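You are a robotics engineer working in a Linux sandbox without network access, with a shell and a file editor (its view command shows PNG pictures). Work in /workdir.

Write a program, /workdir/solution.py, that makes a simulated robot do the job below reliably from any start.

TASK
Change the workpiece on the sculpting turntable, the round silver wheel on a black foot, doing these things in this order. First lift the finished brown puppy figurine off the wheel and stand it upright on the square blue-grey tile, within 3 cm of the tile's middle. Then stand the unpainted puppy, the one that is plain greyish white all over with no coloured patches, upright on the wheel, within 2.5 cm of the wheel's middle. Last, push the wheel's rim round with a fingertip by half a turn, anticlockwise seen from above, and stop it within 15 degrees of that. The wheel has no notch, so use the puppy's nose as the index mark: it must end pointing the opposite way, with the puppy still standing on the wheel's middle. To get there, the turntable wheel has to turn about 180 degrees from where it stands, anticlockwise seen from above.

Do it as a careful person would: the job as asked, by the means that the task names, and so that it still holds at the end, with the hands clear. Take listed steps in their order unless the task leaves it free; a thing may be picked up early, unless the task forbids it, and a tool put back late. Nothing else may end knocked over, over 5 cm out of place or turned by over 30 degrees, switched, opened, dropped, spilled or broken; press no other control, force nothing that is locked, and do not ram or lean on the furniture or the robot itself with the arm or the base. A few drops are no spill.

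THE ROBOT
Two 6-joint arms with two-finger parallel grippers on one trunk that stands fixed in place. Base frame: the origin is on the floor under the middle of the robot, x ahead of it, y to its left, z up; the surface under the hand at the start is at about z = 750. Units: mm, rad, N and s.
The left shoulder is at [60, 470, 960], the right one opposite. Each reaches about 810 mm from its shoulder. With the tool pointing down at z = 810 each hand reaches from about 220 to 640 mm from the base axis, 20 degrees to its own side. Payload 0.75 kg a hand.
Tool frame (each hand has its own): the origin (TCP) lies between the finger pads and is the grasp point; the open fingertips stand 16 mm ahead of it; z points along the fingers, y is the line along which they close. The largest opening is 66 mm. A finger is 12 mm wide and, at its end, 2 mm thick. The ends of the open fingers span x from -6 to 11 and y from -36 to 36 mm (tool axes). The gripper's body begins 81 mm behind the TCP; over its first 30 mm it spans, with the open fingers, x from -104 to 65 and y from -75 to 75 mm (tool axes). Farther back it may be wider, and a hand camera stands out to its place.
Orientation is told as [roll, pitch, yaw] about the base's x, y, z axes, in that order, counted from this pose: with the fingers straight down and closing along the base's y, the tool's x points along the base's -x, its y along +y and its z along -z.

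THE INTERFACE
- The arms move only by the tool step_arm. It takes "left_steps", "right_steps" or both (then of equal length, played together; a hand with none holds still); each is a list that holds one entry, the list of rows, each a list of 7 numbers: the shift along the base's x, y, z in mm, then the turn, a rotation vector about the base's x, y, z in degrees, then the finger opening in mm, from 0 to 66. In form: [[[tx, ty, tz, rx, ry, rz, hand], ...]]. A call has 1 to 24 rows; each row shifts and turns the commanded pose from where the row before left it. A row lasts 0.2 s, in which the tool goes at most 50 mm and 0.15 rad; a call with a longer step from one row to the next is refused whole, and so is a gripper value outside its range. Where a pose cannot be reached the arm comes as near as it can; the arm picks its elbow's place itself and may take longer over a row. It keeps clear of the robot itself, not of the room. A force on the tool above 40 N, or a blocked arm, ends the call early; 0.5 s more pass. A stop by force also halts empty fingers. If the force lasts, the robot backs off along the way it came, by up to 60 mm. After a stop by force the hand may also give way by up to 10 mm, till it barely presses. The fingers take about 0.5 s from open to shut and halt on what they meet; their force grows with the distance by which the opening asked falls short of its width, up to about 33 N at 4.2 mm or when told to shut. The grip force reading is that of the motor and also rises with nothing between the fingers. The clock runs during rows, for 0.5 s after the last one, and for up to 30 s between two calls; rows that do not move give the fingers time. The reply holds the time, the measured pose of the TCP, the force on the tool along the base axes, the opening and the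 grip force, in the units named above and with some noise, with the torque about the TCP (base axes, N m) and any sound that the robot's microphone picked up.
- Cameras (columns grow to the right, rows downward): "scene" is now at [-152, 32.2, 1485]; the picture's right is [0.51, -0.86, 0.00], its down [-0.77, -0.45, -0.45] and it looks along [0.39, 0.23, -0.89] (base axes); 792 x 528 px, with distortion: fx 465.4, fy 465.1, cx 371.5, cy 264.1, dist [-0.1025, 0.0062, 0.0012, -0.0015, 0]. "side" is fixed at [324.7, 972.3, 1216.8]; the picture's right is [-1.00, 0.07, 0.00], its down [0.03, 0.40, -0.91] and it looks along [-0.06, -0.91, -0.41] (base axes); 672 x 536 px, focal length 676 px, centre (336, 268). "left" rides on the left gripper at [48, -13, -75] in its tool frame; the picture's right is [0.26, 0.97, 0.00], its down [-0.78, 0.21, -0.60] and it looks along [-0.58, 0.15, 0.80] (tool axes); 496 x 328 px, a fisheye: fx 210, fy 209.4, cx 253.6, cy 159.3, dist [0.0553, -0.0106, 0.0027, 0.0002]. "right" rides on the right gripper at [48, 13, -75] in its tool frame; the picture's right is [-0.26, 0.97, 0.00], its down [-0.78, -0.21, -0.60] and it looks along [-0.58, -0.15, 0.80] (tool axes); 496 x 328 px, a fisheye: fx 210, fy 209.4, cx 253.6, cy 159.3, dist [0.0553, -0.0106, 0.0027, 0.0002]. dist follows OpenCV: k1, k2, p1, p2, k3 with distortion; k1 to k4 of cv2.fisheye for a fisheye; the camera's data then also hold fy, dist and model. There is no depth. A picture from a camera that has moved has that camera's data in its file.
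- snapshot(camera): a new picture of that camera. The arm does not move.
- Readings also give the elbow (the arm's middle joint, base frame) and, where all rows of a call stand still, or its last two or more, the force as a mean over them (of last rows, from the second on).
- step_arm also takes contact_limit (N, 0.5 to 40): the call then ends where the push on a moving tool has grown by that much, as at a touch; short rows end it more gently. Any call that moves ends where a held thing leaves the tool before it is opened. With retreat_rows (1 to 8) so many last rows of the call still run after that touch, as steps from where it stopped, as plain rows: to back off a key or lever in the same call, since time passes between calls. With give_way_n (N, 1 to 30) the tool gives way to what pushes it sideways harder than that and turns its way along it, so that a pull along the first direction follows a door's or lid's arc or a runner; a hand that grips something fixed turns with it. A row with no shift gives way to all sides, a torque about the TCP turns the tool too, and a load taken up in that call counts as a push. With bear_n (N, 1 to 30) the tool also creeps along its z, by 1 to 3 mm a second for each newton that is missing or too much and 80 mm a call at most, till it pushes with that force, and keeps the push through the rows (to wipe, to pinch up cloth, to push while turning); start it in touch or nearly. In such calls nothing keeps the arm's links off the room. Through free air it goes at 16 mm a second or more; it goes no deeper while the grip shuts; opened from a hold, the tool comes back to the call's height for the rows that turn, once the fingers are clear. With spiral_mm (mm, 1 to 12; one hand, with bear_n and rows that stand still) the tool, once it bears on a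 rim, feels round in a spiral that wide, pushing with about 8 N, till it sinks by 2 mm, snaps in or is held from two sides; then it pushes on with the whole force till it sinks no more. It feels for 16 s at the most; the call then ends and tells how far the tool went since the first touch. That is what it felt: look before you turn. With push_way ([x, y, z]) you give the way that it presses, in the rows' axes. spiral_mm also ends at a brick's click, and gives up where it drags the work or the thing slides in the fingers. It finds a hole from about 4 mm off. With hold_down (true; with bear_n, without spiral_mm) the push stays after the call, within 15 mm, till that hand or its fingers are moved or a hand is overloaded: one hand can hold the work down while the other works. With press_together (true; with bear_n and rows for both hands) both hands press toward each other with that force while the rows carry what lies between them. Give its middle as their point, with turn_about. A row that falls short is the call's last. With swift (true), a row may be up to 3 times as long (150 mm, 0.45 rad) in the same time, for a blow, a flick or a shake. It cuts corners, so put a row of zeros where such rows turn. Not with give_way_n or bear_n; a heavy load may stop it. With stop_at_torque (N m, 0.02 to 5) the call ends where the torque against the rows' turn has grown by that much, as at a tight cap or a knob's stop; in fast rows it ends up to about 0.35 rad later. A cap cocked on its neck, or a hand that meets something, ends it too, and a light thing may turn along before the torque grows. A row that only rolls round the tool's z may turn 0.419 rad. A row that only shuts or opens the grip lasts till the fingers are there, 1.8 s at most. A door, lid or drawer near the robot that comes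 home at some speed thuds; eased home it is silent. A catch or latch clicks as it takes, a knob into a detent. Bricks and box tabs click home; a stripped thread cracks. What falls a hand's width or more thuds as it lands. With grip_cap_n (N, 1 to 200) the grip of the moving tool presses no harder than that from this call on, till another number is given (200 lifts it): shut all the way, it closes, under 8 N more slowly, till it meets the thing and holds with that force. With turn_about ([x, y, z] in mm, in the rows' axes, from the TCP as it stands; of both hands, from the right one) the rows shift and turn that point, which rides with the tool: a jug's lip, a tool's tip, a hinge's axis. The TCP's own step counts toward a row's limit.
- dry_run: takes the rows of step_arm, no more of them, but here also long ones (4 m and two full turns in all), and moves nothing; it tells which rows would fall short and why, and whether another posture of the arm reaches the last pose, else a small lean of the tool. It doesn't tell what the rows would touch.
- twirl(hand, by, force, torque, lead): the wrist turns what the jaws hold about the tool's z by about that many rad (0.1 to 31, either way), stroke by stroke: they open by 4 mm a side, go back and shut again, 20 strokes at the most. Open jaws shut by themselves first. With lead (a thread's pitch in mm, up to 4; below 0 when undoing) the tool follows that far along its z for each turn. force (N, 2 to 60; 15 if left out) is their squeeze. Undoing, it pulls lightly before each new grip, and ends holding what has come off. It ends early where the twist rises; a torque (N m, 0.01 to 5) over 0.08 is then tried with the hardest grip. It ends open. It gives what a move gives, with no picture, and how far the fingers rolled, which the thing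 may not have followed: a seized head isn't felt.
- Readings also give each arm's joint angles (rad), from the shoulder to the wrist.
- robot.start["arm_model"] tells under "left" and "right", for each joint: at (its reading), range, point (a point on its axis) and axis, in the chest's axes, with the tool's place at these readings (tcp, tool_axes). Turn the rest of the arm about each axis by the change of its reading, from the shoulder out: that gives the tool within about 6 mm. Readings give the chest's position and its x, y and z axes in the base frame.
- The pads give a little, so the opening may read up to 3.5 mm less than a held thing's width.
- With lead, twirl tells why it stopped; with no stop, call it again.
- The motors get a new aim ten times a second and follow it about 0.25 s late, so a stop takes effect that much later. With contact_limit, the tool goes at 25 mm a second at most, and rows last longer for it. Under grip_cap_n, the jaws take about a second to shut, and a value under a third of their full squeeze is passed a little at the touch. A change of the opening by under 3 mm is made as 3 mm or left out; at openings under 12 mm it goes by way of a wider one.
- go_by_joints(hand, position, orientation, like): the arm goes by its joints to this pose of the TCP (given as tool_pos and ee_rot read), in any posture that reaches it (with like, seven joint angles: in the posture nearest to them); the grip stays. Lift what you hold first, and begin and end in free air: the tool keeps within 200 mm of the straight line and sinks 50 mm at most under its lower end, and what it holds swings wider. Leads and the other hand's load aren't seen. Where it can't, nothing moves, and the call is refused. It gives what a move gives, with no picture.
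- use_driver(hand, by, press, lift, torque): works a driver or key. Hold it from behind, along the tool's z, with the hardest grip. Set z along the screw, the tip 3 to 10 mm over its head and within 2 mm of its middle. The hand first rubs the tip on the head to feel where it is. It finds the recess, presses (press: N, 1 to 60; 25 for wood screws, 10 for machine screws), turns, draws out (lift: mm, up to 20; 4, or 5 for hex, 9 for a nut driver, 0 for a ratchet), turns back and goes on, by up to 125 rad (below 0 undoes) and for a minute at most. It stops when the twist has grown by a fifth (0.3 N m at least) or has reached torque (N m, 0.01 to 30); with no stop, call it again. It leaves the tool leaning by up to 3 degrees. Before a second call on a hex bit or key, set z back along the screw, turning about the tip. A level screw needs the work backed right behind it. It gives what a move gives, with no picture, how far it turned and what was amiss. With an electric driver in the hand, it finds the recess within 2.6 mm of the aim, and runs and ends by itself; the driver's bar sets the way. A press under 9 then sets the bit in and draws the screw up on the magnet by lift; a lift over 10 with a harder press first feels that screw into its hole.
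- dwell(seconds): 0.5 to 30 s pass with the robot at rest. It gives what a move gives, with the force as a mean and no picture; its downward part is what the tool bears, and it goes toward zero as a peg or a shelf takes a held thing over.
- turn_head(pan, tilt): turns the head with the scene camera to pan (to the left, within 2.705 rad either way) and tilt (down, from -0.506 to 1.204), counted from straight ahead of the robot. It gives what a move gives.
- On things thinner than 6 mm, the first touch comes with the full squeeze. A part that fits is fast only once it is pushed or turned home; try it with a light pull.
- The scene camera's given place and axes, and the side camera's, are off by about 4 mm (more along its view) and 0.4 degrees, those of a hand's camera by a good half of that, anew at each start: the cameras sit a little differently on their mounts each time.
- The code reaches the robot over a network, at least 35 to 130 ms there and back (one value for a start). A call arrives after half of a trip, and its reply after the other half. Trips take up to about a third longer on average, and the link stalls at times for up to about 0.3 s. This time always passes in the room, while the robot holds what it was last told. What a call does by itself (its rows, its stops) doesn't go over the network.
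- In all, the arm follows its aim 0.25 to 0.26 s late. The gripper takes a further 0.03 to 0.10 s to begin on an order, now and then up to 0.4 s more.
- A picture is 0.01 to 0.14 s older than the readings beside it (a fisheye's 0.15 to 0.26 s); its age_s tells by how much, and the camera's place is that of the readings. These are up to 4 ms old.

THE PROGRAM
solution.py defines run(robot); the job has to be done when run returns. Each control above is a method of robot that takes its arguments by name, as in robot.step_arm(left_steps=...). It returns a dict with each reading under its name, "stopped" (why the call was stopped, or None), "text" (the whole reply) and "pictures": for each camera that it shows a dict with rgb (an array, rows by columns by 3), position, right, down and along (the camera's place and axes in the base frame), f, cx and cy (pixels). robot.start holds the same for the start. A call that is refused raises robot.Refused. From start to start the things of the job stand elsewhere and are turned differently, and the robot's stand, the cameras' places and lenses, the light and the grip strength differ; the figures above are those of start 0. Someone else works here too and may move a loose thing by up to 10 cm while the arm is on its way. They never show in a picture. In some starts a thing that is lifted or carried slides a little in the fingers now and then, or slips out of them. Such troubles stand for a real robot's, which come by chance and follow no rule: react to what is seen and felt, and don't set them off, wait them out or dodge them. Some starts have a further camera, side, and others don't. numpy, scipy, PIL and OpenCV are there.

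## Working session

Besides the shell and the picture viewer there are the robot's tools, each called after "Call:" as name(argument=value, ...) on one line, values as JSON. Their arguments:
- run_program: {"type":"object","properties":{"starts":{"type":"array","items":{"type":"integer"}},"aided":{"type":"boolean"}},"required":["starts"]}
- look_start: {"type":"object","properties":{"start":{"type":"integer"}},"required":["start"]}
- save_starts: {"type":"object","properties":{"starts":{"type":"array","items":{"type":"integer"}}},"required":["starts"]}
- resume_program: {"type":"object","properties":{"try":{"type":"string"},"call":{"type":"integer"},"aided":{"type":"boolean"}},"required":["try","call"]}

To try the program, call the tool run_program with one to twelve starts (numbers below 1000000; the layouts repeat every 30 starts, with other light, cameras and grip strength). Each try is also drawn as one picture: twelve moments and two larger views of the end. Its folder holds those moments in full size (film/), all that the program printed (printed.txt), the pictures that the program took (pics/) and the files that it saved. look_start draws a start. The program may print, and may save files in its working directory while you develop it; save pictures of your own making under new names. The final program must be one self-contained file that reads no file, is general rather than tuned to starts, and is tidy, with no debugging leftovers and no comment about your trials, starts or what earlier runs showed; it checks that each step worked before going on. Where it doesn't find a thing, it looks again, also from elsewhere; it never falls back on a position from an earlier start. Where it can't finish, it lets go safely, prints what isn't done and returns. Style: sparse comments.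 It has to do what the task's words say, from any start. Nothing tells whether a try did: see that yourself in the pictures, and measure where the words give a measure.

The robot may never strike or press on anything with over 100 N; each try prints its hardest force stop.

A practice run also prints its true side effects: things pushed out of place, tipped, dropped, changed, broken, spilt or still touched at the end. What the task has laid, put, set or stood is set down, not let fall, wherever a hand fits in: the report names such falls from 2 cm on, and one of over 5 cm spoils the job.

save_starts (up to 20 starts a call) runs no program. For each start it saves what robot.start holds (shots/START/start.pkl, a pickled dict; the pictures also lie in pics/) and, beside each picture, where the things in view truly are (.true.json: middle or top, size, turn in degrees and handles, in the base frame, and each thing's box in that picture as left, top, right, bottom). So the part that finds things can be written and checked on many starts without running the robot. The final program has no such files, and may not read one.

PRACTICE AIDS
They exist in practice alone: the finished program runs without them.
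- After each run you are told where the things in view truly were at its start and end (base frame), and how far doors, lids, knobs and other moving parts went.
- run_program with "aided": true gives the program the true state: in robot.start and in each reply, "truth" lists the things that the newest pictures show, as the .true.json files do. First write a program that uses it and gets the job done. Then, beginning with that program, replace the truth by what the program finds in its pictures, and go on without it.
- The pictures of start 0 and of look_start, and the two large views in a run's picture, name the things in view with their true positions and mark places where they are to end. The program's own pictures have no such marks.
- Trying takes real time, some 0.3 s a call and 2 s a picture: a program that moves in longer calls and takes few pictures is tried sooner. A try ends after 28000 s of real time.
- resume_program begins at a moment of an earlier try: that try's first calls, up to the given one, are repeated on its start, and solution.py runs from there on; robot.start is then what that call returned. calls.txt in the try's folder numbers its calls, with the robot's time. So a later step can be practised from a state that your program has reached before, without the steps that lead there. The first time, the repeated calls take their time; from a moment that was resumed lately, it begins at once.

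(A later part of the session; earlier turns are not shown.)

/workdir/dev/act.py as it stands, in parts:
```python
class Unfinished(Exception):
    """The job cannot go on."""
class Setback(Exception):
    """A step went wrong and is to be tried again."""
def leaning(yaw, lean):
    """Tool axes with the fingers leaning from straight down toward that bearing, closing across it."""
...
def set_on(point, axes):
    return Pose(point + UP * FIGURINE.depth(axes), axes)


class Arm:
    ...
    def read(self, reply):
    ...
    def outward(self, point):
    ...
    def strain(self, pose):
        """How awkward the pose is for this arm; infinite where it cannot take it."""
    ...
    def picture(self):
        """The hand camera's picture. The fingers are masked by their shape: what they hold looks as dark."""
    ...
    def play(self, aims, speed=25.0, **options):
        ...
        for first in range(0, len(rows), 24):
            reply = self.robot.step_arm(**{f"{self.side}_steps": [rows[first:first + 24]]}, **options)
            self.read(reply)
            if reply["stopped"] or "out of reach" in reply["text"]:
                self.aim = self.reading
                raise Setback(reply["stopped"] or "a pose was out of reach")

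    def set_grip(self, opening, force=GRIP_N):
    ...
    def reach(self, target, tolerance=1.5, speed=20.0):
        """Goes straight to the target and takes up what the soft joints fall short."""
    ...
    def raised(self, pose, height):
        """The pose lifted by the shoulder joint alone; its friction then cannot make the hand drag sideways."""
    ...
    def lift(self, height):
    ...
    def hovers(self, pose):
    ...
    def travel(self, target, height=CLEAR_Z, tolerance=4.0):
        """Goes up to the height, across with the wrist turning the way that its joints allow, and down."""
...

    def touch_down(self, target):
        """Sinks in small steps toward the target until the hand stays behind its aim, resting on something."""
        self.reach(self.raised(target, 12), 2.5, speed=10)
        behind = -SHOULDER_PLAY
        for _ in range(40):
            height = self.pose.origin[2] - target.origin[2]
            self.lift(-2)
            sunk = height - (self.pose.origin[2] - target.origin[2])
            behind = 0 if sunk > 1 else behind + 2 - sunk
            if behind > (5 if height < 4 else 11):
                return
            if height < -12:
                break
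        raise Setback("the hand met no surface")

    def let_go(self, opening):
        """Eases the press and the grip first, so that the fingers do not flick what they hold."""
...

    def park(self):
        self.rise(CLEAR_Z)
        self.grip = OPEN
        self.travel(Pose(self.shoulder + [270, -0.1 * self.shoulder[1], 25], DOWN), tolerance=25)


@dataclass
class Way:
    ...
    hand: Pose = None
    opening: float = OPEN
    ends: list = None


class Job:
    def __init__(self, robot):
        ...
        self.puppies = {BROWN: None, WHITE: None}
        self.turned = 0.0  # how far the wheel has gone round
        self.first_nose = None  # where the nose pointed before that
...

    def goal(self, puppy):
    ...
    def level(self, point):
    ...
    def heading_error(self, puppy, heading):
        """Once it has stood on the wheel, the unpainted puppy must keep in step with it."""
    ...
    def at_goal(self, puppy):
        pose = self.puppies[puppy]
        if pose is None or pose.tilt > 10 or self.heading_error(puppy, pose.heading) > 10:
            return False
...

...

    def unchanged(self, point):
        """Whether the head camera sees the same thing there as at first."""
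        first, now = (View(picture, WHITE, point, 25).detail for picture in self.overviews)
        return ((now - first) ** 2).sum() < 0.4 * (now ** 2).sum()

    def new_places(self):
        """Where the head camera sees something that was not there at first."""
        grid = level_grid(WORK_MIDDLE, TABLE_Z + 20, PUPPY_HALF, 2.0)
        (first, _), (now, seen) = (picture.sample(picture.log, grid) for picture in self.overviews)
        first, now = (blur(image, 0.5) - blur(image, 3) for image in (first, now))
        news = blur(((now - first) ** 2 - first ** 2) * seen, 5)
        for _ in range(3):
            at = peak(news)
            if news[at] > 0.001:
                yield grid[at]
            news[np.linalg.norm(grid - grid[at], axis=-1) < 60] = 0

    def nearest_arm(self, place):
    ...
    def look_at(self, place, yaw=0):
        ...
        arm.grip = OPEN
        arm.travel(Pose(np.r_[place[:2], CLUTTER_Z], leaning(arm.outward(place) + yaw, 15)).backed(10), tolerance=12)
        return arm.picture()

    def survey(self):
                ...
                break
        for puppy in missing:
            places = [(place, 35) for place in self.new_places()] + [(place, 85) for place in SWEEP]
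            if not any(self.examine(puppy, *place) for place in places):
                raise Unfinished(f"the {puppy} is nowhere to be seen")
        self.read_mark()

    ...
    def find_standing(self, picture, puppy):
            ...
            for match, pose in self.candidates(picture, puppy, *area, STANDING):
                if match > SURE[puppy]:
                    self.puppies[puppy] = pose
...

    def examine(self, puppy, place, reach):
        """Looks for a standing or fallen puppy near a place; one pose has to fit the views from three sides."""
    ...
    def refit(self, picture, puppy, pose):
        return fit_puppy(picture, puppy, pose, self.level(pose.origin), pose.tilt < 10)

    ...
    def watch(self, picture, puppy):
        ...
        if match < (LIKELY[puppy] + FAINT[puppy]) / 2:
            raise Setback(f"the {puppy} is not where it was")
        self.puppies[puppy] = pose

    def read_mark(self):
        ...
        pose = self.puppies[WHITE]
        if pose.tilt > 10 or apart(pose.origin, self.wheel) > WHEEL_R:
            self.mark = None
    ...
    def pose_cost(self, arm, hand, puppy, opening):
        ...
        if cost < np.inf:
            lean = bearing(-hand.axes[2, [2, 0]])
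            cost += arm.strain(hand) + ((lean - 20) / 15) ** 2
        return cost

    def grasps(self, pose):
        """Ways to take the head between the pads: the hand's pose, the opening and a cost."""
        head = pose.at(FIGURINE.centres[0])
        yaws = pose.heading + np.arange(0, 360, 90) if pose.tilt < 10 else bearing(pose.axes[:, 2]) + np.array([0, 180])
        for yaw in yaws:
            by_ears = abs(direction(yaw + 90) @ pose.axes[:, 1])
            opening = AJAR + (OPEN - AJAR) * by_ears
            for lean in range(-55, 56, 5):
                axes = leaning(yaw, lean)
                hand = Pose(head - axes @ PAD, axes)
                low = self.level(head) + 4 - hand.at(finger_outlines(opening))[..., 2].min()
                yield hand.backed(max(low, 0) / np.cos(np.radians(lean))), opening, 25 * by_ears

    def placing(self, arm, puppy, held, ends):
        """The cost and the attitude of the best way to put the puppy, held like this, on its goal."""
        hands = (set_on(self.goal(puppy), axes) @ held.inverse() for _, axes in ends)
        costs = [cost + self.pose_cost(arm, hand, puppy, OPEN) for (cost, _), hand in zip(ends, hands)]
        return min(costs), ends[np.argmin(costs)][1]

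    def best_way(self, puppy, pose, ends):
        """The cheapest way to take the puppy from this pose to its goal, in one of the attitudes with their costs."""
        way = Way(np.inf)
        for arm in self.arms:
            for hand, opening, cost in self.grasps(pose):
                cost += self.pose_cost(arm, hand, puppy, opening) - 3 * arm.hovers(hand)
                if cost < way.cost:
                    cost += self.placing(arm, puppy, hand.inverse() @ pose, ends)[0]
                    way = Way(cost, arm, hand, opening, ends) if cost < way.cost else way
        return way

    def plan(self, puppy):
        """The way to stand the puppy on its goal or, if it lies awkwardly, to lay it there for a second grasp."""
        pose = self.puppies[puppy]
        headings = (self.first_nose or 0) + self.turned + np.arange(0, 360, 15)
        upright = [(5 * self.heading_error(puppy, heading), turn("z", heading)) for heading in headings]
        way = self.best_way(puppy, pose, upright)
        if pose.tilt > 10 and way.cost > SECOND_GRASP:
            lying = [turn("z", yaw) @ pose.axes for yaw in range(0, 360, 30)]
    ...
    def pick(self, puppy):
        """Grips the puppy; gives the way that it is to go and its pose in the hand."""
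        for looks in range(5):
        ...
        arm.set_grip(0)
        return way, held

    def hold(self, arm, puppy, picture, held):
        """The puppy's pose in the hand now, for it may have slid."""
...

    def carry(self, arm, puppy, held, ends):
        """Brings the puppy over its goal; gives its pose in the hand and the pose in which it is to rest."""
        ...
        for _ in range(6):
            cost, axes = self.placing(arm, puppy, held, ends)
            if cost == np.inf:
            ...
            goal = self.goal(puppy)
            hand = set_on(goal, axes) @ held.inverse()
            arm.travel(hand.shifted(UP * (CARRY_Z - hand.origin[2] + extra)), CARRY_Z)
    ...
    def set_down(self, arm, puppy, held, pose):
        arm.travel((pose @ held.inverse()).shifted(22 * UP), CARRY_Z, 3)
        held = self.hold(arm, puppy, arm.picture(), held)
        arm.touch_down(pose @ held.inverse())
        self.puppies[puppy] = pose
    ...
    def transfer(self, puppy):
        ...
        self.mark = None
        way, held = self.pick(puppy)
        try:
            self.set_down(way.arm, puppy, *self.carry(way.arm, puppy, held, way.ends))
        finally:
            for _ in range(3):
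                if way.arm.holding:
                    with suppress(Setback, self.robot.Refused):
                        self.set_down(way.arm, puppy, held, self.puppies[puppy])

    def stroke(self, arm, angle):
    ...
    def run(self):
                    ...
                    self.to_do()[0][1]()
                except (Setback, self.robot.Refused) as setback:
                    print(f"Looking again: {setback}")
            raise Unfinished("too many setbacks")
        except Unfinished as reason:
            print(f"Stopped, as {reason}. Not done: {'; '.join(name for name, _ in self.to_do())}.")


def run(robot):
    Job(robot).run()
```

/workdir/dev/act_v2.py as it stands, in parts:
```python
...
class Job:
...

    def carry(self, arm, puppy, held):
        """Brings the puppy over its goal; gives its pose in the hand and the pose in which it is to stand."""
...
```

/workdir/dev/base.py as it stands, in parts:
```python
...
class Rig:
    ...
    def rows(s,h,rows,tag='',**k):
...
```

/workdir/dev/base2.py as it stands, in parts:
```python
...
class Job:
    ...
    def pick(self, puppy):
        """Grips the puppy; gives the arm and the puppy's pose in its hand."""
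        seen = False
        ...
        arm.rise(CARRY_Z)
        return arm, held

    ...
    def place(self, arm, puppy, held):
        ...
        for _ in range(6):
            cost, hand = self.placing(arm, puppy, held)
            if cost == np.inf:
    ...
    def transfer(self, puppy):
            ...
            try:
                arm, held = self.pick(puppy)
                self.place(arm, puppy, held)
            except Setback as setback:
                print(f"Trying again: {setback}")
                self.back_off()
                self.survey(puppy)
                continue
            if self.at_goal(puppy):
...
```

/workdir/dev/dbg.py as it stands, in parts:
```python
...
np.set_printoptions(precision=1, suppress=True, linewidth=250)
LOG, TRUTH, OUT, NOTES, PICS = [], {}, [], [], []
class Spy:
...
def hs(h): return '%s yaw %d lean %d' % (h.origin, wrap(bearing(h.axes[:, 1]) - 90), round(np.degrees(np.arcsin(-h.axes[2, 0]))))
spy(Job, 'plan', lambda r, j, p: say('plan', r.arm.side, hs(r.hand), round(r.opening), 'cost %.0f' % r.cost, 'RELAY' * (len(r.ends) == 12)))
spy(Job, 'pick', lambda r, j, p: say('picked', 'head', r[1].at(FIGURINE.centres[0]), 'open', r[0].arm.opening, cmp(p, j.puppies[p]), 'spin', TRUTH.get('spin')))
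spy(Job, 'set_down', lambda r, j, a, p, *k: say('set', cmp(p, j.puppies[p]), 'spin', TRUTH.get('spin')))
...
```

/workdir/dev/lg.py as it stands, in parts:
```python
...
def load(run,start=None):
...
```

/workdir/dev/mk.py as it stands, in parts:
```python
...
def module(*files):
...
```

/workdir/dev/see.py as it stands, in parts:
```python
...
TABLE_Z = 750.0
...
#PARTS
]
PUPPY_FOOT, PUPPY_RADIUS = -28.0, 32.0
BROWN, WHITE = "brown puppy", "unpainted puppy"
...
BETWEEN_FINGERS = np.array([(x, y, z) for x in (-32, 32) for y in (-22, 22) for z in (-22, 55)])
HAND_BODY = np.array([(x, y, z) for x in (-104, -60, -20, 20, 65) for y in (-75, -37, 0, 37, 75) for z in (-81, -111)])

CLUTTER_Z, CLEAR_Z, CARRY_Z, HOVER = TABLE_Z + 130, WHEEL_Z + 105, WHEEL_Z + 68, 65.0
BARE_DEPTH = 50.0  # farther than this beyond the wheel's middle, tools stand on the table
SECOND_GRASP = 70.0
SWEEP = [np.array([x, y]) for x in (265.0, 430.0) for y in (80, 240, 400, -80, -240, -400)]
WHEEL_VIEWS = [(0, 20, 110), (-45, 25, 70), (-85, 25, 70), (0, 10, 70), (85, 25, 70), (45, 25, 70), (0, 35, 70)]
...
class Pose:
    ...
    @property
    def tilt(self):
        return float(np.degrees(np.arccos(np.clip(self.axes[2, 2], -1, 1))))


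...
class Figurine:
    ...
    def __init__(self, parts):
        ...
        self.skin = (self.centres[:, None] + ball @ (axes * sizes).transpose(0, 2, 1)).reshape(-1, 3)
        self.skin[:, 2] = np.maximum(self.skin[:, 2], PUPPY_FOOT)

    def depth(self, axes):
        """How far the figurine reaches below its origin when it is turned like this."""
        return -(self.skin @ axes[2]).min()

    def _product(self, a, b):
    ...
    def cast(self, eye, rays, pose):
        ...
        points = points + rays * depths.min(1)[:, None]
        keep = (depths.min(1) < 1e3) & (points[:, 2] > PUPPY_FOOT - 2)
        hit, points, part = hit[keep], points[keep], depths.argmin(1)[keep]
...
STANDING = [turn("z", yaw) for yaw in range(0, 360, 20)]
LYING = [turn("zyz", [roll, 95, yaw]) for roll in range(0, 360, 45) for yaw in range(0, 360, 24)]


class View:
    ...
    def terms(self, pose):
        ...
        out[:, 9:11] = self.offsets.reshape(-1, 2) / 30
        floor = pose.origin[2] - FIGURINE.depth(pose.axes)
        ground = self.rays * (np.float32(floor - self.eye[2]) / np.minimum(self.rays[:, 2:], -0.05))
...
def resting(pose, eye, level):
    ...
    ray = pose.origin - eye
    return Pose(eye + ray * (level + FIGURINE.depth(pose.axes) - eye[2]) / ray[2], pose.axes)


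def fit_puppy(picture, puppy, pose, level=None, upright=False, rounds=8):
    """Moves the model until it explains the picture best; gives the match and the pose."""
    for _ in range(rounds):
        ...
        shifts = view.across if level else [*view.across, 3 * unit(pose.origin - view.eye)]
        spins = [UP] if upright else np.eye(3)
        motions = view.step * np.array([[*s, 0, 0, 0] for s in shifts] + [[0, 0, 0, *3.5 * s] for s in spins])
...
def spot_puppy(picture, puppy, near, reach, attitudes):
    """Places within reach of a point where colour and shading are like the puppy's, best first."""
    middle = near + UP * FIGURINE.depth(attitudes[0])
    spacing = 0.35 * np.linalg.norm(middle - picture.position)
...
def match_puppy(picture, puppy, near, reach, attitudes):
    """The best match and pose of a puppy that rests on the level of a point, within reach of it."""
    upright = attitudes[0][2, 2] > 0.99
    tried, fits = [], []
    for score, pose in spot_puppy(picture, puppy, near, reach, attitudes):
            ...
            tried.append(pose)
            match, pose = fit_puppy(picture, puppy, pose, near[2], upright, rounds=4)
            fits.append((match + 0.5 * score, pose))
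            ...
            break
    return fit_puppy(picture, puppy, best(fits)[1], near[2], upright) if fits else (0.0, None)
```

View /workdir/dev/a.png

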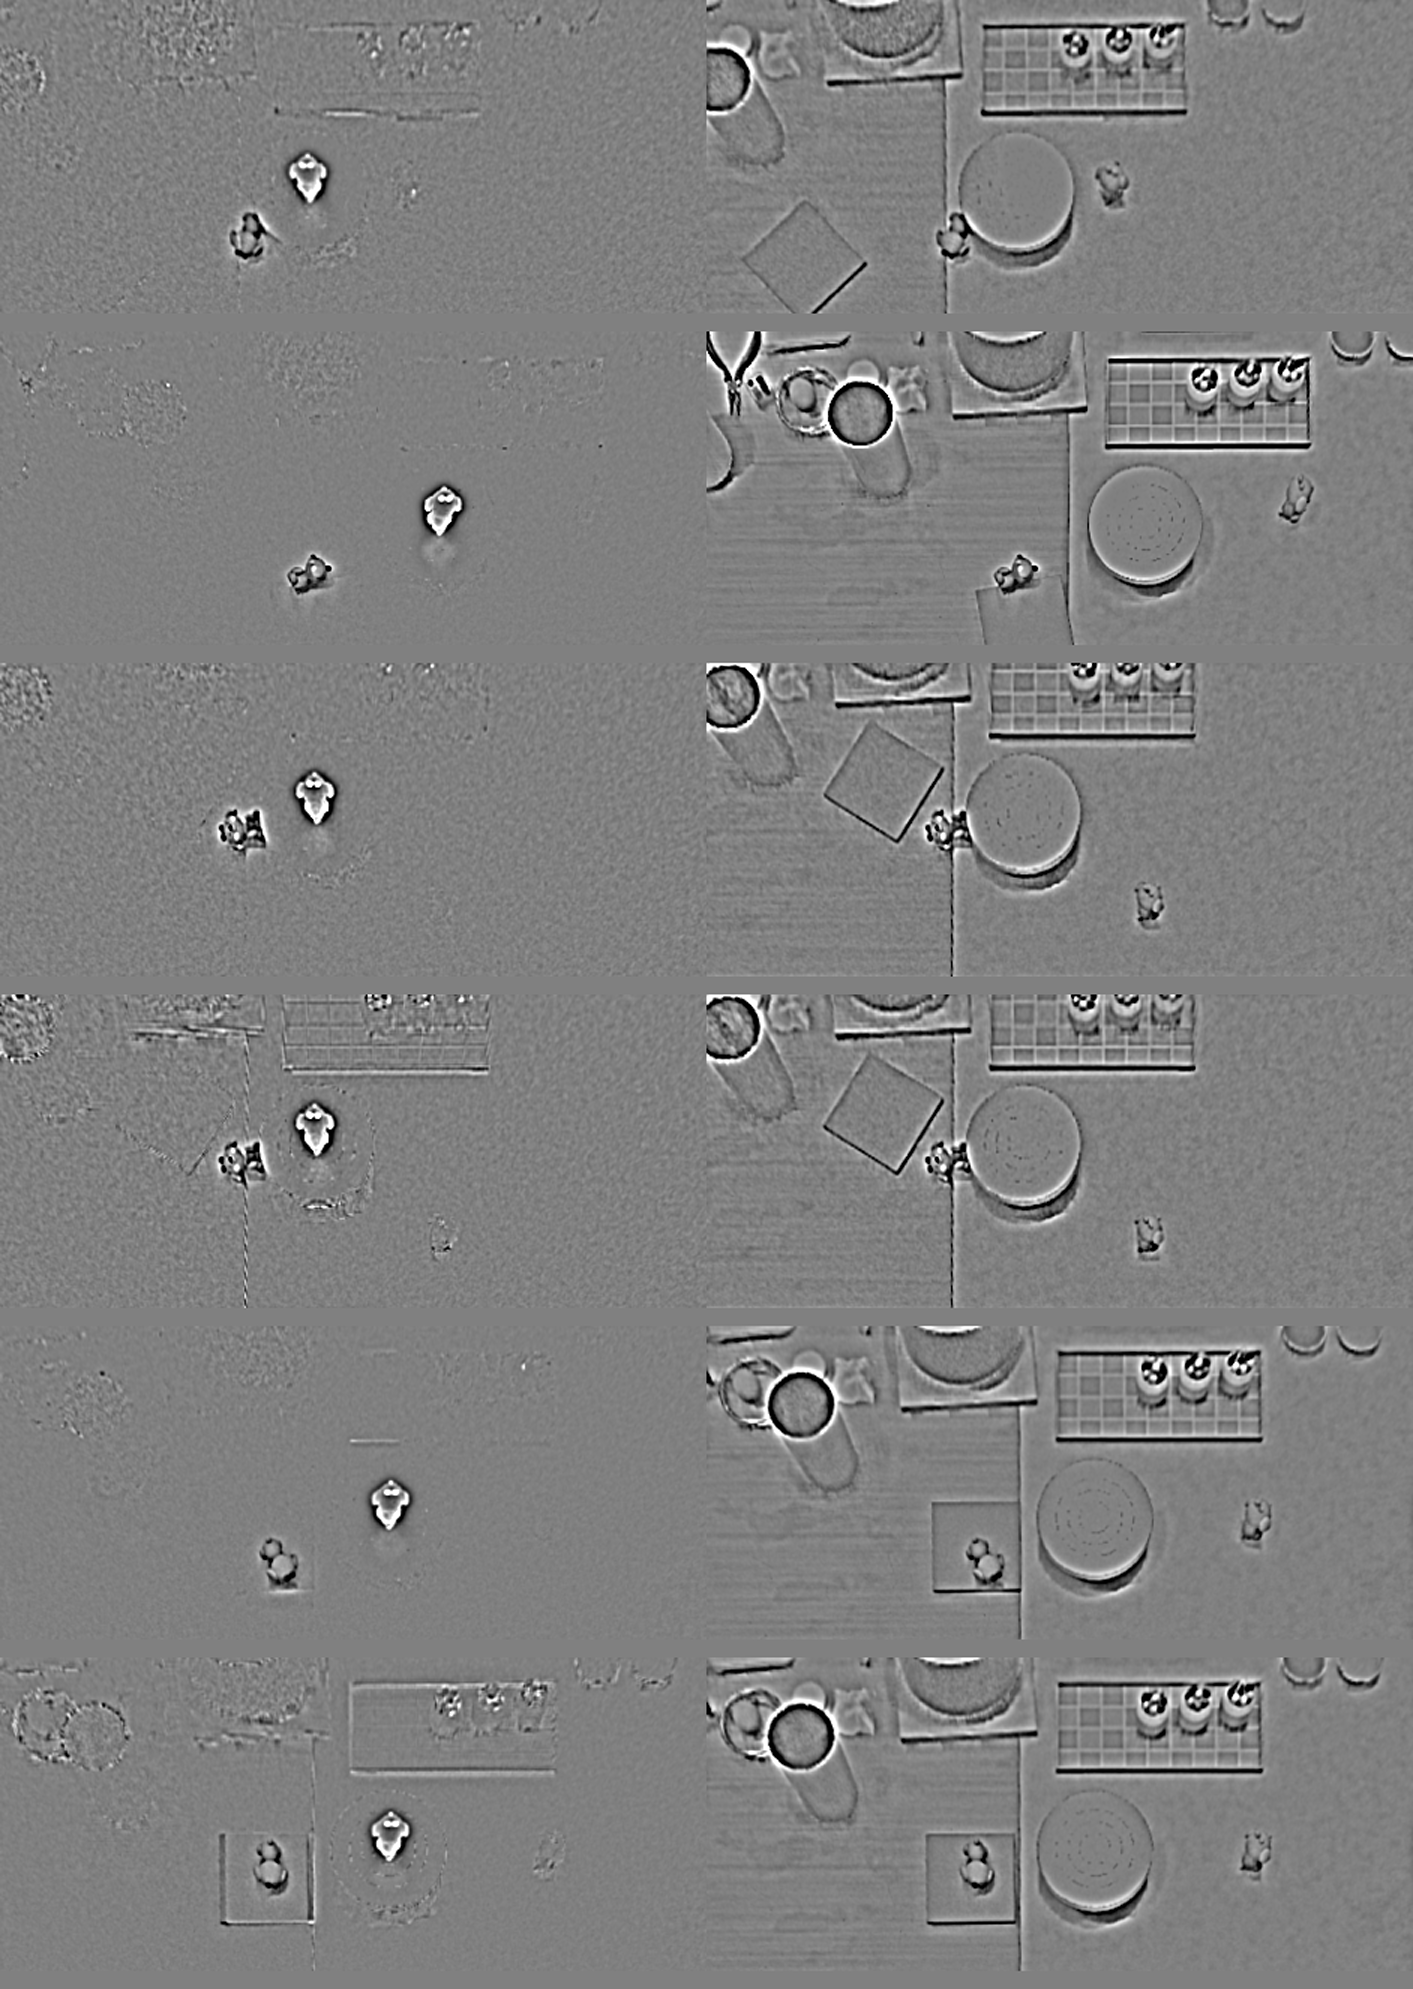

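```bash
cd /workdir/dev; cp see.py see_v3.py; cp act.py act_v3.py; python - <<'E'
import re
def edit(path, pairs):
    s=open(path).read()
    for a,b in pairs:
        assert s.count(a)==1,(s.count(a),a)
        s=s.replace(a,b)
    open(path,'w').write(s)
edit('see.py',[
('PUPPY_FOOT, PUPPY_RADIUS = -28.0, 32.0','PUPPY_FOOT, PUPPY_BACK, PUPPY_RADIUS = 28.0, 15.0, 32.0\nHEAD, WAIST = np.array(PUPPY_PARTS[0][:3]), np.array([0.0, 0.0, -14.0])'),
('''HAND_BODY = np.array([(x, y, z) for x in (-104, -60, -20, 20, 65) for y in (-75, -37, 0, 37, 75) for z in (-81, -111)])
''','''HAND_BODY = np.array([(x, y, z) for x in (-104, -60, -20, 20, 65) for y in (-75, -37, 0, 37, 75) for z in (-81, -111)]
                     + [(x, y, -WRIST) for x in (-70, 70) for y in (-70, 70)])
'''),
('SECOND_GRASP = 70.0\n','STEEPEST, ASLANT = 52.0, 20.0  # the most that a hand leans, and a puppy that is to rock upright\n'),
('SWEEP = [np.array([x, y]) for x in (265.0, 430.0)','SWEEP = [np.array([x, y, TABLE_Z + 20]) for x in (265, 430)'),
('''        self.skin[:, 2] = np.maximum(self.skin[:, 2], PUPPY_FOOT)

    def depth(self, axes):
        """How far the figurine reaches below its origin when it is turned like this."""
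        return -(self.skin @ axes[2]).min()
''',''),
('(points[:, 2] > PUPPY_FOOT - 2)','(points[:, 2] > -PUPPY_FOOT - 2)'),
('''LYING = [turn("zyz", [roll, 95, yaw]) for roll in range(0, 360, 45) for yaw in range(0, 360, 24)]
''','''LYING = [turn("zyz", [roll, tilt, yaw]) for yaw in range(0, 360, 20)
         for roll, tilt in ((0, 94), (120, 86), (155, 87), (180, 89), (205, 87), (240, 86))]


def depth(axes):
    """How far the standing or lying figurine reaches below its origin."""
    return PUPPY_BACK + (PUPPY_FOOT - PUPPY_BACK) * max(axes[2, 2], 0)
'''),
('pose.origin[2] - FIGURINE.depth(pose.axes)','pose.origin[2] - depth(pose.axes)'),
('level + FIGURINE.depth(pose.axes)','level + depth(pose.axes)'),
('UP * FIGURINE.depth(attitudes[0])','UP * depth(attitudes[0])'),
('def fit_puppy(picture, puppy, pose, level=None, upright=False, rounds=8):\n    """Moves the model until it explains the picture best; gives the match and the pose."""',
 'def fit_puppy(picture, puppy, pose, level=None, rounds=8):\n    """Moves the model, freely or resting on a level, until it explains the picture best; gives match and pose."""'),
('spins = [UP] if upright else np.eye(3)','spins = np.eye(3) if not level else [UP] if pose.upright else [UP, pose.axes[:, 2]]'),
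('    upright = attitudes[0][2, 2] > 0.99\n',''),
('near[2], upright, rounds=4)','near[2], rounds=4)'),
('near[2], upright) if fits','near[2]) if fits'),
('''    def tilt(self):
        return float(np.degrees(np.arccos(np.clip(self.axes[2, 2], -1, 1))))
''','''    def upright(self):
        return self.axes[2, 2] > 0.98

    @property
    def lean(self):
        """How far a hand's fingers lean from straight down, about the line along which they close."""
        return bearing(-self.axes[2, [2, 0]])
'''),
])
edit('act.py',[
('''    return Pose(point + UP * FIGURINE.depth(axes), axes)
''','''    return Pose(point + UP * depth(axes), axes)


def setting(pose, held):
    """The hand's pose for putting a puppy down. Rather than lean very steeply, it leaves the puppy a bit aslant."""
    hand = pose @ held.inverse()
    excess = np.clip(hand.lean - np.clip(hand.lean, -STEEPEST, STEEPEST), -ASLANT, ASLANT)
    spin = turn("y", -excess)
    return hand @ Pose(PAD - spin @ PAD, spin)
'''),
('''            reply = self.robot.step_arm(**{f"{self.side}_steps": [rows[first:first + 24]]}, **options)
''','''            try:
                reply = self.robot.step_arm(**{f"{self.side}_steps": [rows[first:first + 24]]}, **options)
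            except self.robot.Refused as refusal:
                self.aim = self.reading
                raise Setback(refusal)
'''),
('''    def touch_down(self, target):
        """Sinks in small steps toward the target until the hand stays behind its aim, resting on something."""
        self.reach(self.raised(target, 12), 2.5, speed=10)
        behind = -SHOULDER_PLAY
        for _ in range(40):
            height = self.pose.origin[2] - target.origin[2]
            self.lift(-2)
            sunk = height - (self.pose.origin[2] - target.origin[2])
            behind = 0 if sunk > 1 else behind + 2 - sunk
            if behind > (5 if height < 4 else 11):
                return
            if height < -12:
                break
        raise Setback("the hand met no surface")
''','''    def sink(self, expected):
        """Sinks in small steps until the hand stays behind its aim, resting on something; False if it never does."""
        behind = -SHOULDER_PLAY
        while (height := self.pose.origin[2]) > expected - 14:
            self.lift(-2)
            sunk = height - self.pose.origin[2]
            behind = 0 if sunk > 1 else behind + 2 - sunk
            if behind > (5 if height < expected + 4 else 11):
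                return True
        return False

    def touch_down(self, target):
        self.reach(self.raised(target, 12), 2.5, speed=10)
        if not self.sink(target.origin[2]):
            raise Setback("the hand met no surface")
'''),
('''    def park(self):
''','''    def park(self):
        """Moves out of the way, after putting down what the hand may still hold."""
        if self.holding:
            self.sink(TABLE_Z + 30)
            self.let_go(OPEN)
'''),
('''    opening: float = OPEN
    ends: list = None
''','''    opening: float = OPEN
'''),
('''        self.turned = 0.0  # how''','''        self.refuted = {BROWN: [], WHITE: []}  # places where a close look did not show them
        self.turned = 0.0  # how'''),
('pose is None or pose.tilt > 10 or','pose is None or not pose.upright or'),
('''    def unchanged(self, point):
        """Whether the head camera sees the same thing there as at first."""
        first, now = (View(picture, WHITE, point, 25).detail for picture in self.overviews)
        return ((now - first) ** 2).sum() < 0.4 * (now ** 2).sum()

    def new_places(self):
        """Where the head camera sees something that was not there at first."""
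        grid = level_grid(WORK_MIDDLE, TABLE_Z + 20, PUPPY_HALF, 2.0)
        (first, _), (now, seen) = (picture.sample(picture.log, grid) for picture in self.overviews)
        first, now = (blur(image, 0.5) - blur(image, 3) for image in (first, now))
        news = blur(((now - first) ** 2 - first ** 2) * seen, 5)
        for _ in range(3):
            at = peak(news)
            if news[at] > 0.001:
                yield grid[at]
            news[np.linalg.norm(grid - grid[at], axis=-1) < 60] = 0
''','''    def changes(self, points):
        """At a grid of points: by how much the head camera's view differs from its first, and the detail in both."""
        first, now = (blur(picture.log, 0.6) - blur(picture.log, 3) for picture in self.overviews)
        layers = blur(np.dstack([now - first, first, now]) ** 2, 5)
        values, seen = self.overviews[1].sample(layers - np.median(layers, (0, 1)) * np.float32([2, 1, 1]), points)
        return np.moveaxis(values * seen[..., None], -1, 0)

    def unchanged(self, point):
        change, _, now = self.changes(point.reshape(1, 1, 3)).ravel()
        return change < 0.3 * now

    def new_places(self):
        """Where the head camera sees something that was not there at first, the plainest first."""
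        grid = level_grid(WORK_MIDDLE, TABLE_Z + 20, PUPPY_HALF, 4.0)
        grid[np.linalg.norm(grid - self.wheel, axis=-1) < WHEEL_R, 2] = WHEEL_Z + 20
        change, first, _ = self.changes(grid)
        news = change - 0.7 * first.clip(0)
        peaks = (news > 0) & (news == cv2.dilate(news, disc(10)))
        return grid[peaks][np.argsort(-news[peaks])[:4]]
'''),
('''        arm.travel(Pose(np.r_[place[:2], CLUTTER_Z], leaning(arm.outward(place) + yaw, 15)).backed(10), tolerance=12)
''','''        hand = Pose(np.r_[place[:2], TABLE_Z + 15], leaning(arm.outward(place) + yaw, 8))
        arm.travel(hand.backed(CLUTTER_Z - TABLE_Z), tolerance=12)
'''),
('''        for puppy in missing:
            places = [(place, 35) for place in self.new_places()] + [(place, 85) for place in SWEEP]
            if not any(self.examine(puppy, *place) for place in places):
''','''        for puppy in missing:
            places = [(place, 35) for place in (*self.new_places(), *self.refuted[puppy][-1:])]
            if not any(self.examine(puppy, *place) for place in places + [(place, 85) for place in SWEEP]):
                self.puppies[puppy] = None
'''),
('if match > SURE[puppy]:','if match > SURE[puppy] and all(apart(pose.origin, place) > 15 for place in self.refuted[puppy]):'),
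('self.level(pose.origin), pose.tilt < 10)','self.level(pose.origin))'),
('''            raise Setback(f"the {puppy} is not where it was")
        self.puppies[puppy] = pose
''','''            self.refuted[puppy].append(self.puppies[puppy].origin)
            raise Setback(f"the {puppy} is not where it was")
        self.puppies[puppy], self.refuted[puppy] = pose, []
'''),
('if pose.tilt > 10 or apart(pose.origin, self.wheel) > WHEEL_R:','if not pose.upright or apart(pose.origin, self.wheel) > WHEEL_R:'),
('''            lean = bearing(-hand.axes[2, [2, 0]])
            cost += arm.strain(hand) + ((lean - 20) / 15) ** 2
''','''            cost += arm.strain(hand) + ((hand.lean - 20) / 15) ** 2
'''),
])
s=open('act.py').read()
a=s.index('    def grasps(self, pose):'); b=s.index('    # Doing')
s=s[:a]+'''    def grasps(self, pose):
        """Ways to take a standing puppy's head or a fallen one's waist: the hand's pose, the opening and a cost."""
        if pose.upright:
            spot = pose.at(HEAD)
            ways = [(pose.heading + yaw, lean, yaw % 180 == 0) for yaw in range(0, 360, 90) for lean in range(-45, 46, 5)]
        else:
            spot, along = pose.at(WAIST), bearing(pose.axes[:, 2])
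            ways = [(along, -ASLANT, False), (along + 180, ASLANT, False)]
        for yaw, lean, by_ears in ways:
            axes, opening = leaning(yaw, lean), OPEN if by_ears else AJAR
            hand = Pose(spot - axes @ PAD, axes)
            low = self.level(spot) + 4 - hand.at(finger_outlines(opening))[..., 2].min()
            yield hand.backed(max(low, 0) / np.cos(np.radians(lean))), opening, 25 * by_ears

    def placing(self, arm, puppy, held):
        """The cost and the attitude of the best way to stand the puppy, held like this, on its goal."""
        ways = []
        for heading in (self.first_nose or 0) + self.turned + np.arange(0, 360, 15):
            hand = setting(set_on(self.goal(puppy), turn("z", heading)), held)
            ways.append((5 * self.heading_error(puppy, heading) + self.pose_cost(arm, hand, puppy, OPEN), heading))
        cost, heading = min(ways)
        return cost, turn("z", heading)

    def plan(self, puppy):
        """The cheapest way to take the puppy to its goal."""
        pose, way = self.puppies[puppy], Way(np.inf)
        for arm in self.arms:
            for hand, opening, cost in self.grasps(pose):
                cost += self.pose_cost(arm, hand, puppy, opening) - 3 * arm.hovers(hand)
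                if cost < way.cost:
                    cost += self.placing(arm, puppy, hand.inverse() @ pose)[0]
                    way = Way(cost, arm, hand, opening) if cost < way.cost else way
        if way.cost == np.inf:
            raise Unfinished(f"no hand can take the {puppy} from where it is")
        return way

'''+s[b:]
open('act.py','w').write(s)
edit('act.py',[
('"""Grips the puppy; gives the way that it is to go and its pose in the hand."""','"""Grips the puppy; gives the arm and the puppy\'s pose in its hand."""'),
('return way, held','return arm, held'),
('def carry(self, arm, puppy, held, ends):','def carry(self, arm, puppy, held):'),
('self.placing(arm, puppy, held, ends)','self.placing(arm, puppy, held)'),
('hand = set_on(goal, axes) @ held.inverse()','hand = setting(set_on(goal, axes), held)'),
('arm.travel((pose @ held.inverse()).shifted','arm.travel(setting(pose, held).shifted'),
('arm.touch_down(pose @ held.inverse())','arm.touch_down(setting(pose, held))'),
('''        way, held = self.pick(puppy)
        try:
            self.set_down(way.arm, puppy, *self.carry(way.arm, puppy, held, way.ends))
        finally:
            for _ in range(3):
                if way.arm.holding:
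                    with suppress(Setback, self.robot.Refused):
                        self.set_down(way.arm, puppy, held, self.puppies[puppy])
''','''        arm, held = self.pick(puppy)
        try:
            self.set_down(arm, puppy, *self.carry(arm, puppy, held))
        finally:
            if arm.holding:
                self.set_down(arm, puppy, held, self.puppies[puppy])
'''),
('except (Setback, self.robot.Refused) as setback:','except Setback as setback:'),
('''        except Unfinished as reason:
''','''        except Unfinished as reason:
            for arm in self.arms:
                with suppress(Setback):
                    arm.park()
'''),
])
edit('dbg.py',[
("LOG, TRUTH,","Pose.tilt = property(lambda p: float(np.degrees(np.arccos(np.clip(p.axes[2, 2], -1, 1)))))\nLOG, TRUTH,"),
(", 'RELAY' * (len(r.ends) == 12)))","))"),
("r[0].arm.opening","r[0].opening"),
])
E
cat > t20.py <<'E'
import sys,lg,mk,numpy as np,pickle,time,glob,json
S=mk.module('see.py','act.py')
np.set_printoptions(precision=0,suppress=True,linewidth=220)
class R: pass
def layout(s):
    T={}
    for f in glob.glob(f'/workdir/shots/{s}/pics/*.true.json'):
        j=json.load(open(f))
        for t in (j if isinstance(j,list) else j['things']): T[t['name']]=t
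    r=R(); r.start=pickle.load(open(f'/workdir/shots/{s}/start.pkl','rb')); j=S.Job(r)
    c=lambda n:np.array(T[n]['centre'],float)
    j.wheel=np.r_[c('turntable wheel')[:2],791]; j.tile=np.r_[c('grey work tile')[:2],756]
    j.puppies={S.BROWN:S.set_on(j.wheel,S.turn('z',0)),S.WHITE:S.set_on(np.r_[c('unpainted puppy figurine')[:2],750],S.turn('z',T['unpainted puppy figurine']['yaw']-90))}
    return j
if __name__=='__main__':
  rng=np.random.default_rng(0); out=[]
  h=S.Pose(np.zeros(3),S.leaning(30,70)); print(h.lean,S.setting(S.Pose(np.zeros(3),np.eye(3)),h.inverse()).lean)
  for s in range(20):
    j=layout(s); line=[]
    for puppy in (S.BROWN,S.WHITE):
        if puppy==S.WHITE: j.puppies[S.BROWN]=S.set_on(j.tile,np.eye(3))
        w=j.plan(puppy); line.append('%s %.0f |'%(w.arm.side[0],w.cost))
        a=j.puppies[puppy].origin; b=j.goal(puppy)
        for k in range(4):
            while True:
                p=a+rng.random()*(b-a)+np.r_[rng.normal(0,25,2),0]
                if not 62<S.apart(p,j.wheel)<90 and p[0]>215: break
            p[2]=j.level(p)
            j.puppies[puppy]=S.set_on(p,S.turn('zyz',[rng.choice([0,180,153,207]),90,rng.uniform(0,360)]))
            t=time.time()
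            try: w=j.plan(puppy); line.append('%.0f'%(w.cost)); out.append(w.cost)
            except S.Unfinished:
                pick=min(j.pose_cost(a_,h,puppy,o) for a_ in j.arms for h,o,_ in j.grasps(j.puppies[puppy]))
                line.append('X%s(%d,%d,w%d,h%d)'%('pick' if pick==np.inf else 'place',p[0],p[1],S.apart(p,j.wheel),S.bearing(j.puppies[puppy].axes[:,2]))); out.append(1e3)
    print(s,*line,'%.1fs'%(time.time()-t))
  print(np.percentile(out,[50,75,90]),np.mean(np.array(out)>999))
E
python t20.py
```

```text
70.0 88.00000000000001
0 l 5 | Xplace(317,272,w228,h-67) Xpick(332,369,w321,h-164) Xplace(282,353,w316,h12) Xplace(295,272,w234,h-165) r 3 | Xplace(330,-63,w120,h-118) Xpick(359,-3,w54,h-1) Xplace(356,52,w13,h140) Xplace(302,-81,w147,h111) 0.0s
1 l 7 | Xpick(397,52,w105,h-154) Xpick(396,53,w105,h-135) Xpick(449,-26,w37,h-44) Xplace(385,-30,w39,h162) r 5 | Xpick(318,-82,w107,h107) Xplace(419,-58,w8,h131) Xplace(312,-147,w145,h-16) Xplace(373,-68,w50,h-1) 0.0s
2 l 4 | Xplace(300,131,w194,h-169) Xpick(283,72,w149,h-103) Xplace(293,159,w223,h-11) Xplace(407,-58,w38,h-15) r 1 | Xplace(451,-204,w174,h172) Xplace(432,-168,w133,h95) Xplace(421,-167,w128,h-96) Xpick(404,-136,w92,h5) 0.0s
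3 l 2 | Xplace(415,203,w153,h-57) Xpick(440,91,w45,h-12) Xplace(390,174,w127,h-160) Xpick(384,202,w156,h148) r 11 | Xplace(412,33,w17,h-161) Xplace(407,-78,w128,h-63) Xplace(350,-88,w154,h28) Xpick(409,-51,w102,h-20) 0.0s
4 l 2 | Xplace(329,28,w49,h154) Xpick(355,95,w96,h-42) Xplace(319,123,w133,h65) Xplace(369,151,w151,h-14) r 4 | Xplace(327,9,w43,h50) Xplace(313,-116,w129,h-151) Xplace(318,-184,w191,h-6) Xpick(336,-98,w104,h-7) 0.0s
5 l 4 | Xpick(317,43,w107,h70) Xplace(292,71,w144,h26) Xplace(310,99,w161,h-47) Xpick(278,47,w133,h-117) r 4 | Xplace(339,-177,w131,h-75) Xplace(266,-290,w261,h-69) Xplace(290,-194,w164,h-71) Xpick(292,-133,w114,h-124) 0.0s
6 l 4 | Xpick(268,261,w280,h117) Xpick(264,206,w231,h152) Xplace(310,185,w195,h-72) Xpick(316,74,w91,h40) r 4 | Xplace(316,-109,w121,h50) Xplace(322,4,w47,h-56) Xplace(284,-149,w171,h-88) Xplace(330,16,w43,h-107) 0.0s
7 l 4 | Xplace(343,102,w58,h140) Xplace(339,50,w30,h152) Xplace(293,196,w165,h-63) Xplace(299,256,w218,h-103) r 4 | Xpick(260,14,w114,h158) Xplace(300,-80,w148,h-156) Xplace(332,-85,w140,h118) Xplace(311,-148,w206,h118) 0.0s
8 l 4 | Xplace(336,113,w166,h58) Xplace(308,112,w173,h80) Xplace(330,57,w114,h-127) Xplace(340,87,w140,h-27) r 4 | Xplace(306,-249,w209,h112) Xplace(376,-153,w103,h86) Xplace(342,-54,w28,h26) Xplace(358,-251,w201,h-8) 0.0s
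9 l 7 | Xplace(437,-37,w21,h-90) Xplace(365,64,w126,h126) Xplace(378,75,w132,h-19) Xplace(433,1,w53,h140) r 3 | Xpick(334,-117,w108,h-87) Xplace(305,-87,w120,h153) Xpick(323,-61,w97,h95) Xplace(392,-45,w27,h-14) 0.0s
10 l 5 | Xplace(303,303,w262,h-58) Xpick(338,301,w253,h128) Xpick(271,201,w180,h-152) Xplace(370,218,w168,h39) r 4 | Xplace(333,14,w50,h-149) Xplace(347,-106,w157,h-109) Xplace(338,-86,w139,h-57) Xpick(368,-47,w97,h56) 0.0s
11 l 5 | Xplace(347,277,w228,h-152) Xplace(317,217,w175,h59) Xplace(317,316,w271,h-130) Xplace(294,258,w221,h42) r 2 | Xpick(399,-43,w98,h-161) Xplace(412,-41,w101,h-64) Xplace(386,5,w47,h139) Xplace(396,7,w50,h-140) 0.0s
12 l 5 | Xplace(328,85,w95,h-56) Xplace(364,4,w6,h94) Xplace(352,32,w36,h-36) Xplace(276,298,w312,h-60) r 3 | Xplace(323,-107,w116,h-81) Xplace(375,-109,w109,h-153) Xpick(364,-232,w233,h-138) Xplace(410,-126,w132,h0) 0.0s
13 r 2 | Xpick(238,19,w177,h71) Xplace(314,-13,w102,h-79) Xpick(278,34,w162,h-99) Xplace(302,34,w150,h97) r 2 | Xplace(396,-118,w31,h27) Xplace(400,-225,w128,h8) Xplace(358,-234,w134,h80) Xplace(379,-254,w154,h138) 0.0s
14 l 5 | Xplace(303,202,w166,h-150) Xplace(283,238,w207,h47) Xplace(336,49,w33,h-37) Xpick(325,138,w99,h-104) r 5 | Xplace(381,-121,w172,h-100) Xplace(388,-61,w112,h-148) Xplace(376,-182,w232,h151) Xplace(358,-152,w202,h-135) 0.0s
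15 l 1 | Xplace(362,72,w23,h-90) Xplace(427,155,w120,h-121) Xplace(396,102,w59,h-22) Xplace(352,-6,w59,h-96) r 6 | Xpick(407,-35,w93,h42) Xplace(351,-200,w251,h-44) Xpick(361,-45,w95,h135) Xplace(378,-77,w127,h62) 0.0s
16 l 2 | Xplace(429,228,w187,h105) Xplace(381,105,w56,h-78) Xplace(404,100,w61,h87) Xplace(357,44,w13,h79) r 12 | Xplace(366,22,w27,h-98) Xplace(364,-7,w57,h-176) Xpick(293,-150,w214,h-125) Xplace(329,-89,w145,h-6) 0.0s
17 l 1 | Xpick(426,76,w94,h143) Xplace(406,96,w103,h71) Xpick(428,70,w91,h-102) Xplace(388,185,w186,h44) r 2 | Xplace(331,-210,w214,h62) Xplace(360,-58,w58,h-173) Xpick(377,-109,w109,h-156) Xplace(384,15,w21,h149) 0.0s
18 l 2 | Xplace(443,94,w50,h-127) Xpick(425,52,w5,h-65) Xplace(404,71,w26,h-81) Xplace(441,189,w141,h-90) r 25 | Xplace(333,-63,w142,h116) Xpick(281,-103,w206,h104) Xplace(363,38,w57,h70) Xplace(379,-110,w166,h-94) 0.0s
19 l 3 | Xplace(376,103,w153,h40) Xplace(396,-20,w39,h-25) Xplace(359,-11,w39,h126) Xplace(390,-1,w52,h-102) r 2 | Xplace(355,-169,w119,h-1) Xpick(360,-198,w149,h-124) Xplace(402,-249,w202,h133) Xplace(362,-217,w167,h157) 0.0s
[1000. 1000. 1000.] 1.0
```

```bash
cd /workdir/dev; sed -i 's/spin = turn("y", -excess)/spin = turn("y", excess)/' act.py; python t20.py
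```

```text
70.0 52.0
0 l 5 | Xplace(317,272,w228,h-67) Xpick(332,369,w321,h-164) Xplace(282,353,w316,h12) Xplace(295,272,w234,h-165) r 3 | 57 Xpick(359,-3,w54,h-1) 57 66 0.0s
1 l 7 | Xpick(397,52,w105,h-154) Xpick(396,53,w105,h-135) Xpick(449,-26,w37,h-44) 50 r 5 | Xpick(318,-82,w107,h107) 56 57 57 0.0s
2 l 4 | Xplace(300,131,w194,h-169) Xpick(283,72,w149,h-103) 42 63 r 1 | 64 101 98 Xpick(404,-136,w92,h5) 0.0s
3 l 2 | 99 Xpick(440,91,w45,h-12) 37 Xpick(384,202,w156,h148) r 11 | 54 95 102 Xpick(409,-51,w102,h-20) 0.0s
4 l 2 | 63 Xpick(355,95,w96,h-42) 75 97 r 4 | 59 65 59 Xpick(336,-98,w104,h-7) 0.0s
5 l 4 | Xpick(317,43,w107,h70) 63 85 Xpick(278,47,w133,h-117) r 4 | 81 70 59 Xpick(292,-133,w114,h-124) 0.0s
6 l 4 | Xpick(268,261,w280,h117) Xpick(264,206,w231,h152) 40 Xpick(316,74,w91,h40) r 4 | 123 59 64 57 0.0s
7 l 4 | 70 79 52 59 r 4 | Xpick(260,14,w114,h158) 73 56 68 0.0s
8 l 4 | 99 40 64 99 r 4 | 69 99 60 99 0.0s
9 l 7 | 66 Xplace(365,64,w126,h126) 129 Xplace(433,1,w53,h140) r 3 | Xpick(334,-117,w108,h-87) 64 Xpick(323,-61,w97,h95) 59 0.0s
10 l 5 | 42 Xpick(338,301,w253,h128) Xpick(271,201,w180,h-152) 118 r 4 | 57 61 95 Xpick(368,-47,w97,h56) 0.0s
11 l 5 | Xplace(347,277,w228,h-152) Xplace(317,217,w175,h59) Xplace(317,316,w271,h-130) Xplace(294,258,w221,h42) r 2 | Xpick(399,-43,w98,h-161) 94 57 57 0.0s
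12 l 5 | 141 70 72 54 r 3 | 60 68 Xpick(364,-232,w233,h-138) 102 0.0s
13 r 2 | Xpick(238,19,w177,h71) Xplace(314,-13,w102,h-79) Xpick(278,34,w162,h-99) 46 r 2 | 60 134 99 58 0.0s
14 l 5 | Xplace(303,202,w166,h-150) 45 52 Xpick(325,138,w99,h-104) r 5 | 98 59 57 61 0.0s
15 l 1 | 53 78 55 Xplace(352,-6,w59,h-96) r 6 | Xpick(407,-35,w93,h42) 100 Xpick(361,-45,w95,h135) 143 0.0s
16 l 2 | 103 48 51 52 r 12 | 57 55 Xpick(293,-150,w214,h-125) 62 0.0s
17 l 1 | Xpick(426,76,w94,h143) 124 Xpick(428,70,w91,h-102) 101 r 2 | 129 55 Xpick(377,-109,w109,h-156) 57 0.0s
18 l 2 | 48 Xpick(425,52,w5,h-65) 55 95 r 25 | 52 Xpick(281,-103,w206,h104) 53 55 0.0s
19 l 3 | 114 72 69 69 r 2 | 135 Xpick(360,-198,w149,h-124) 66 57 0.0s
[  95. 1000. 1000.] 0.325
```

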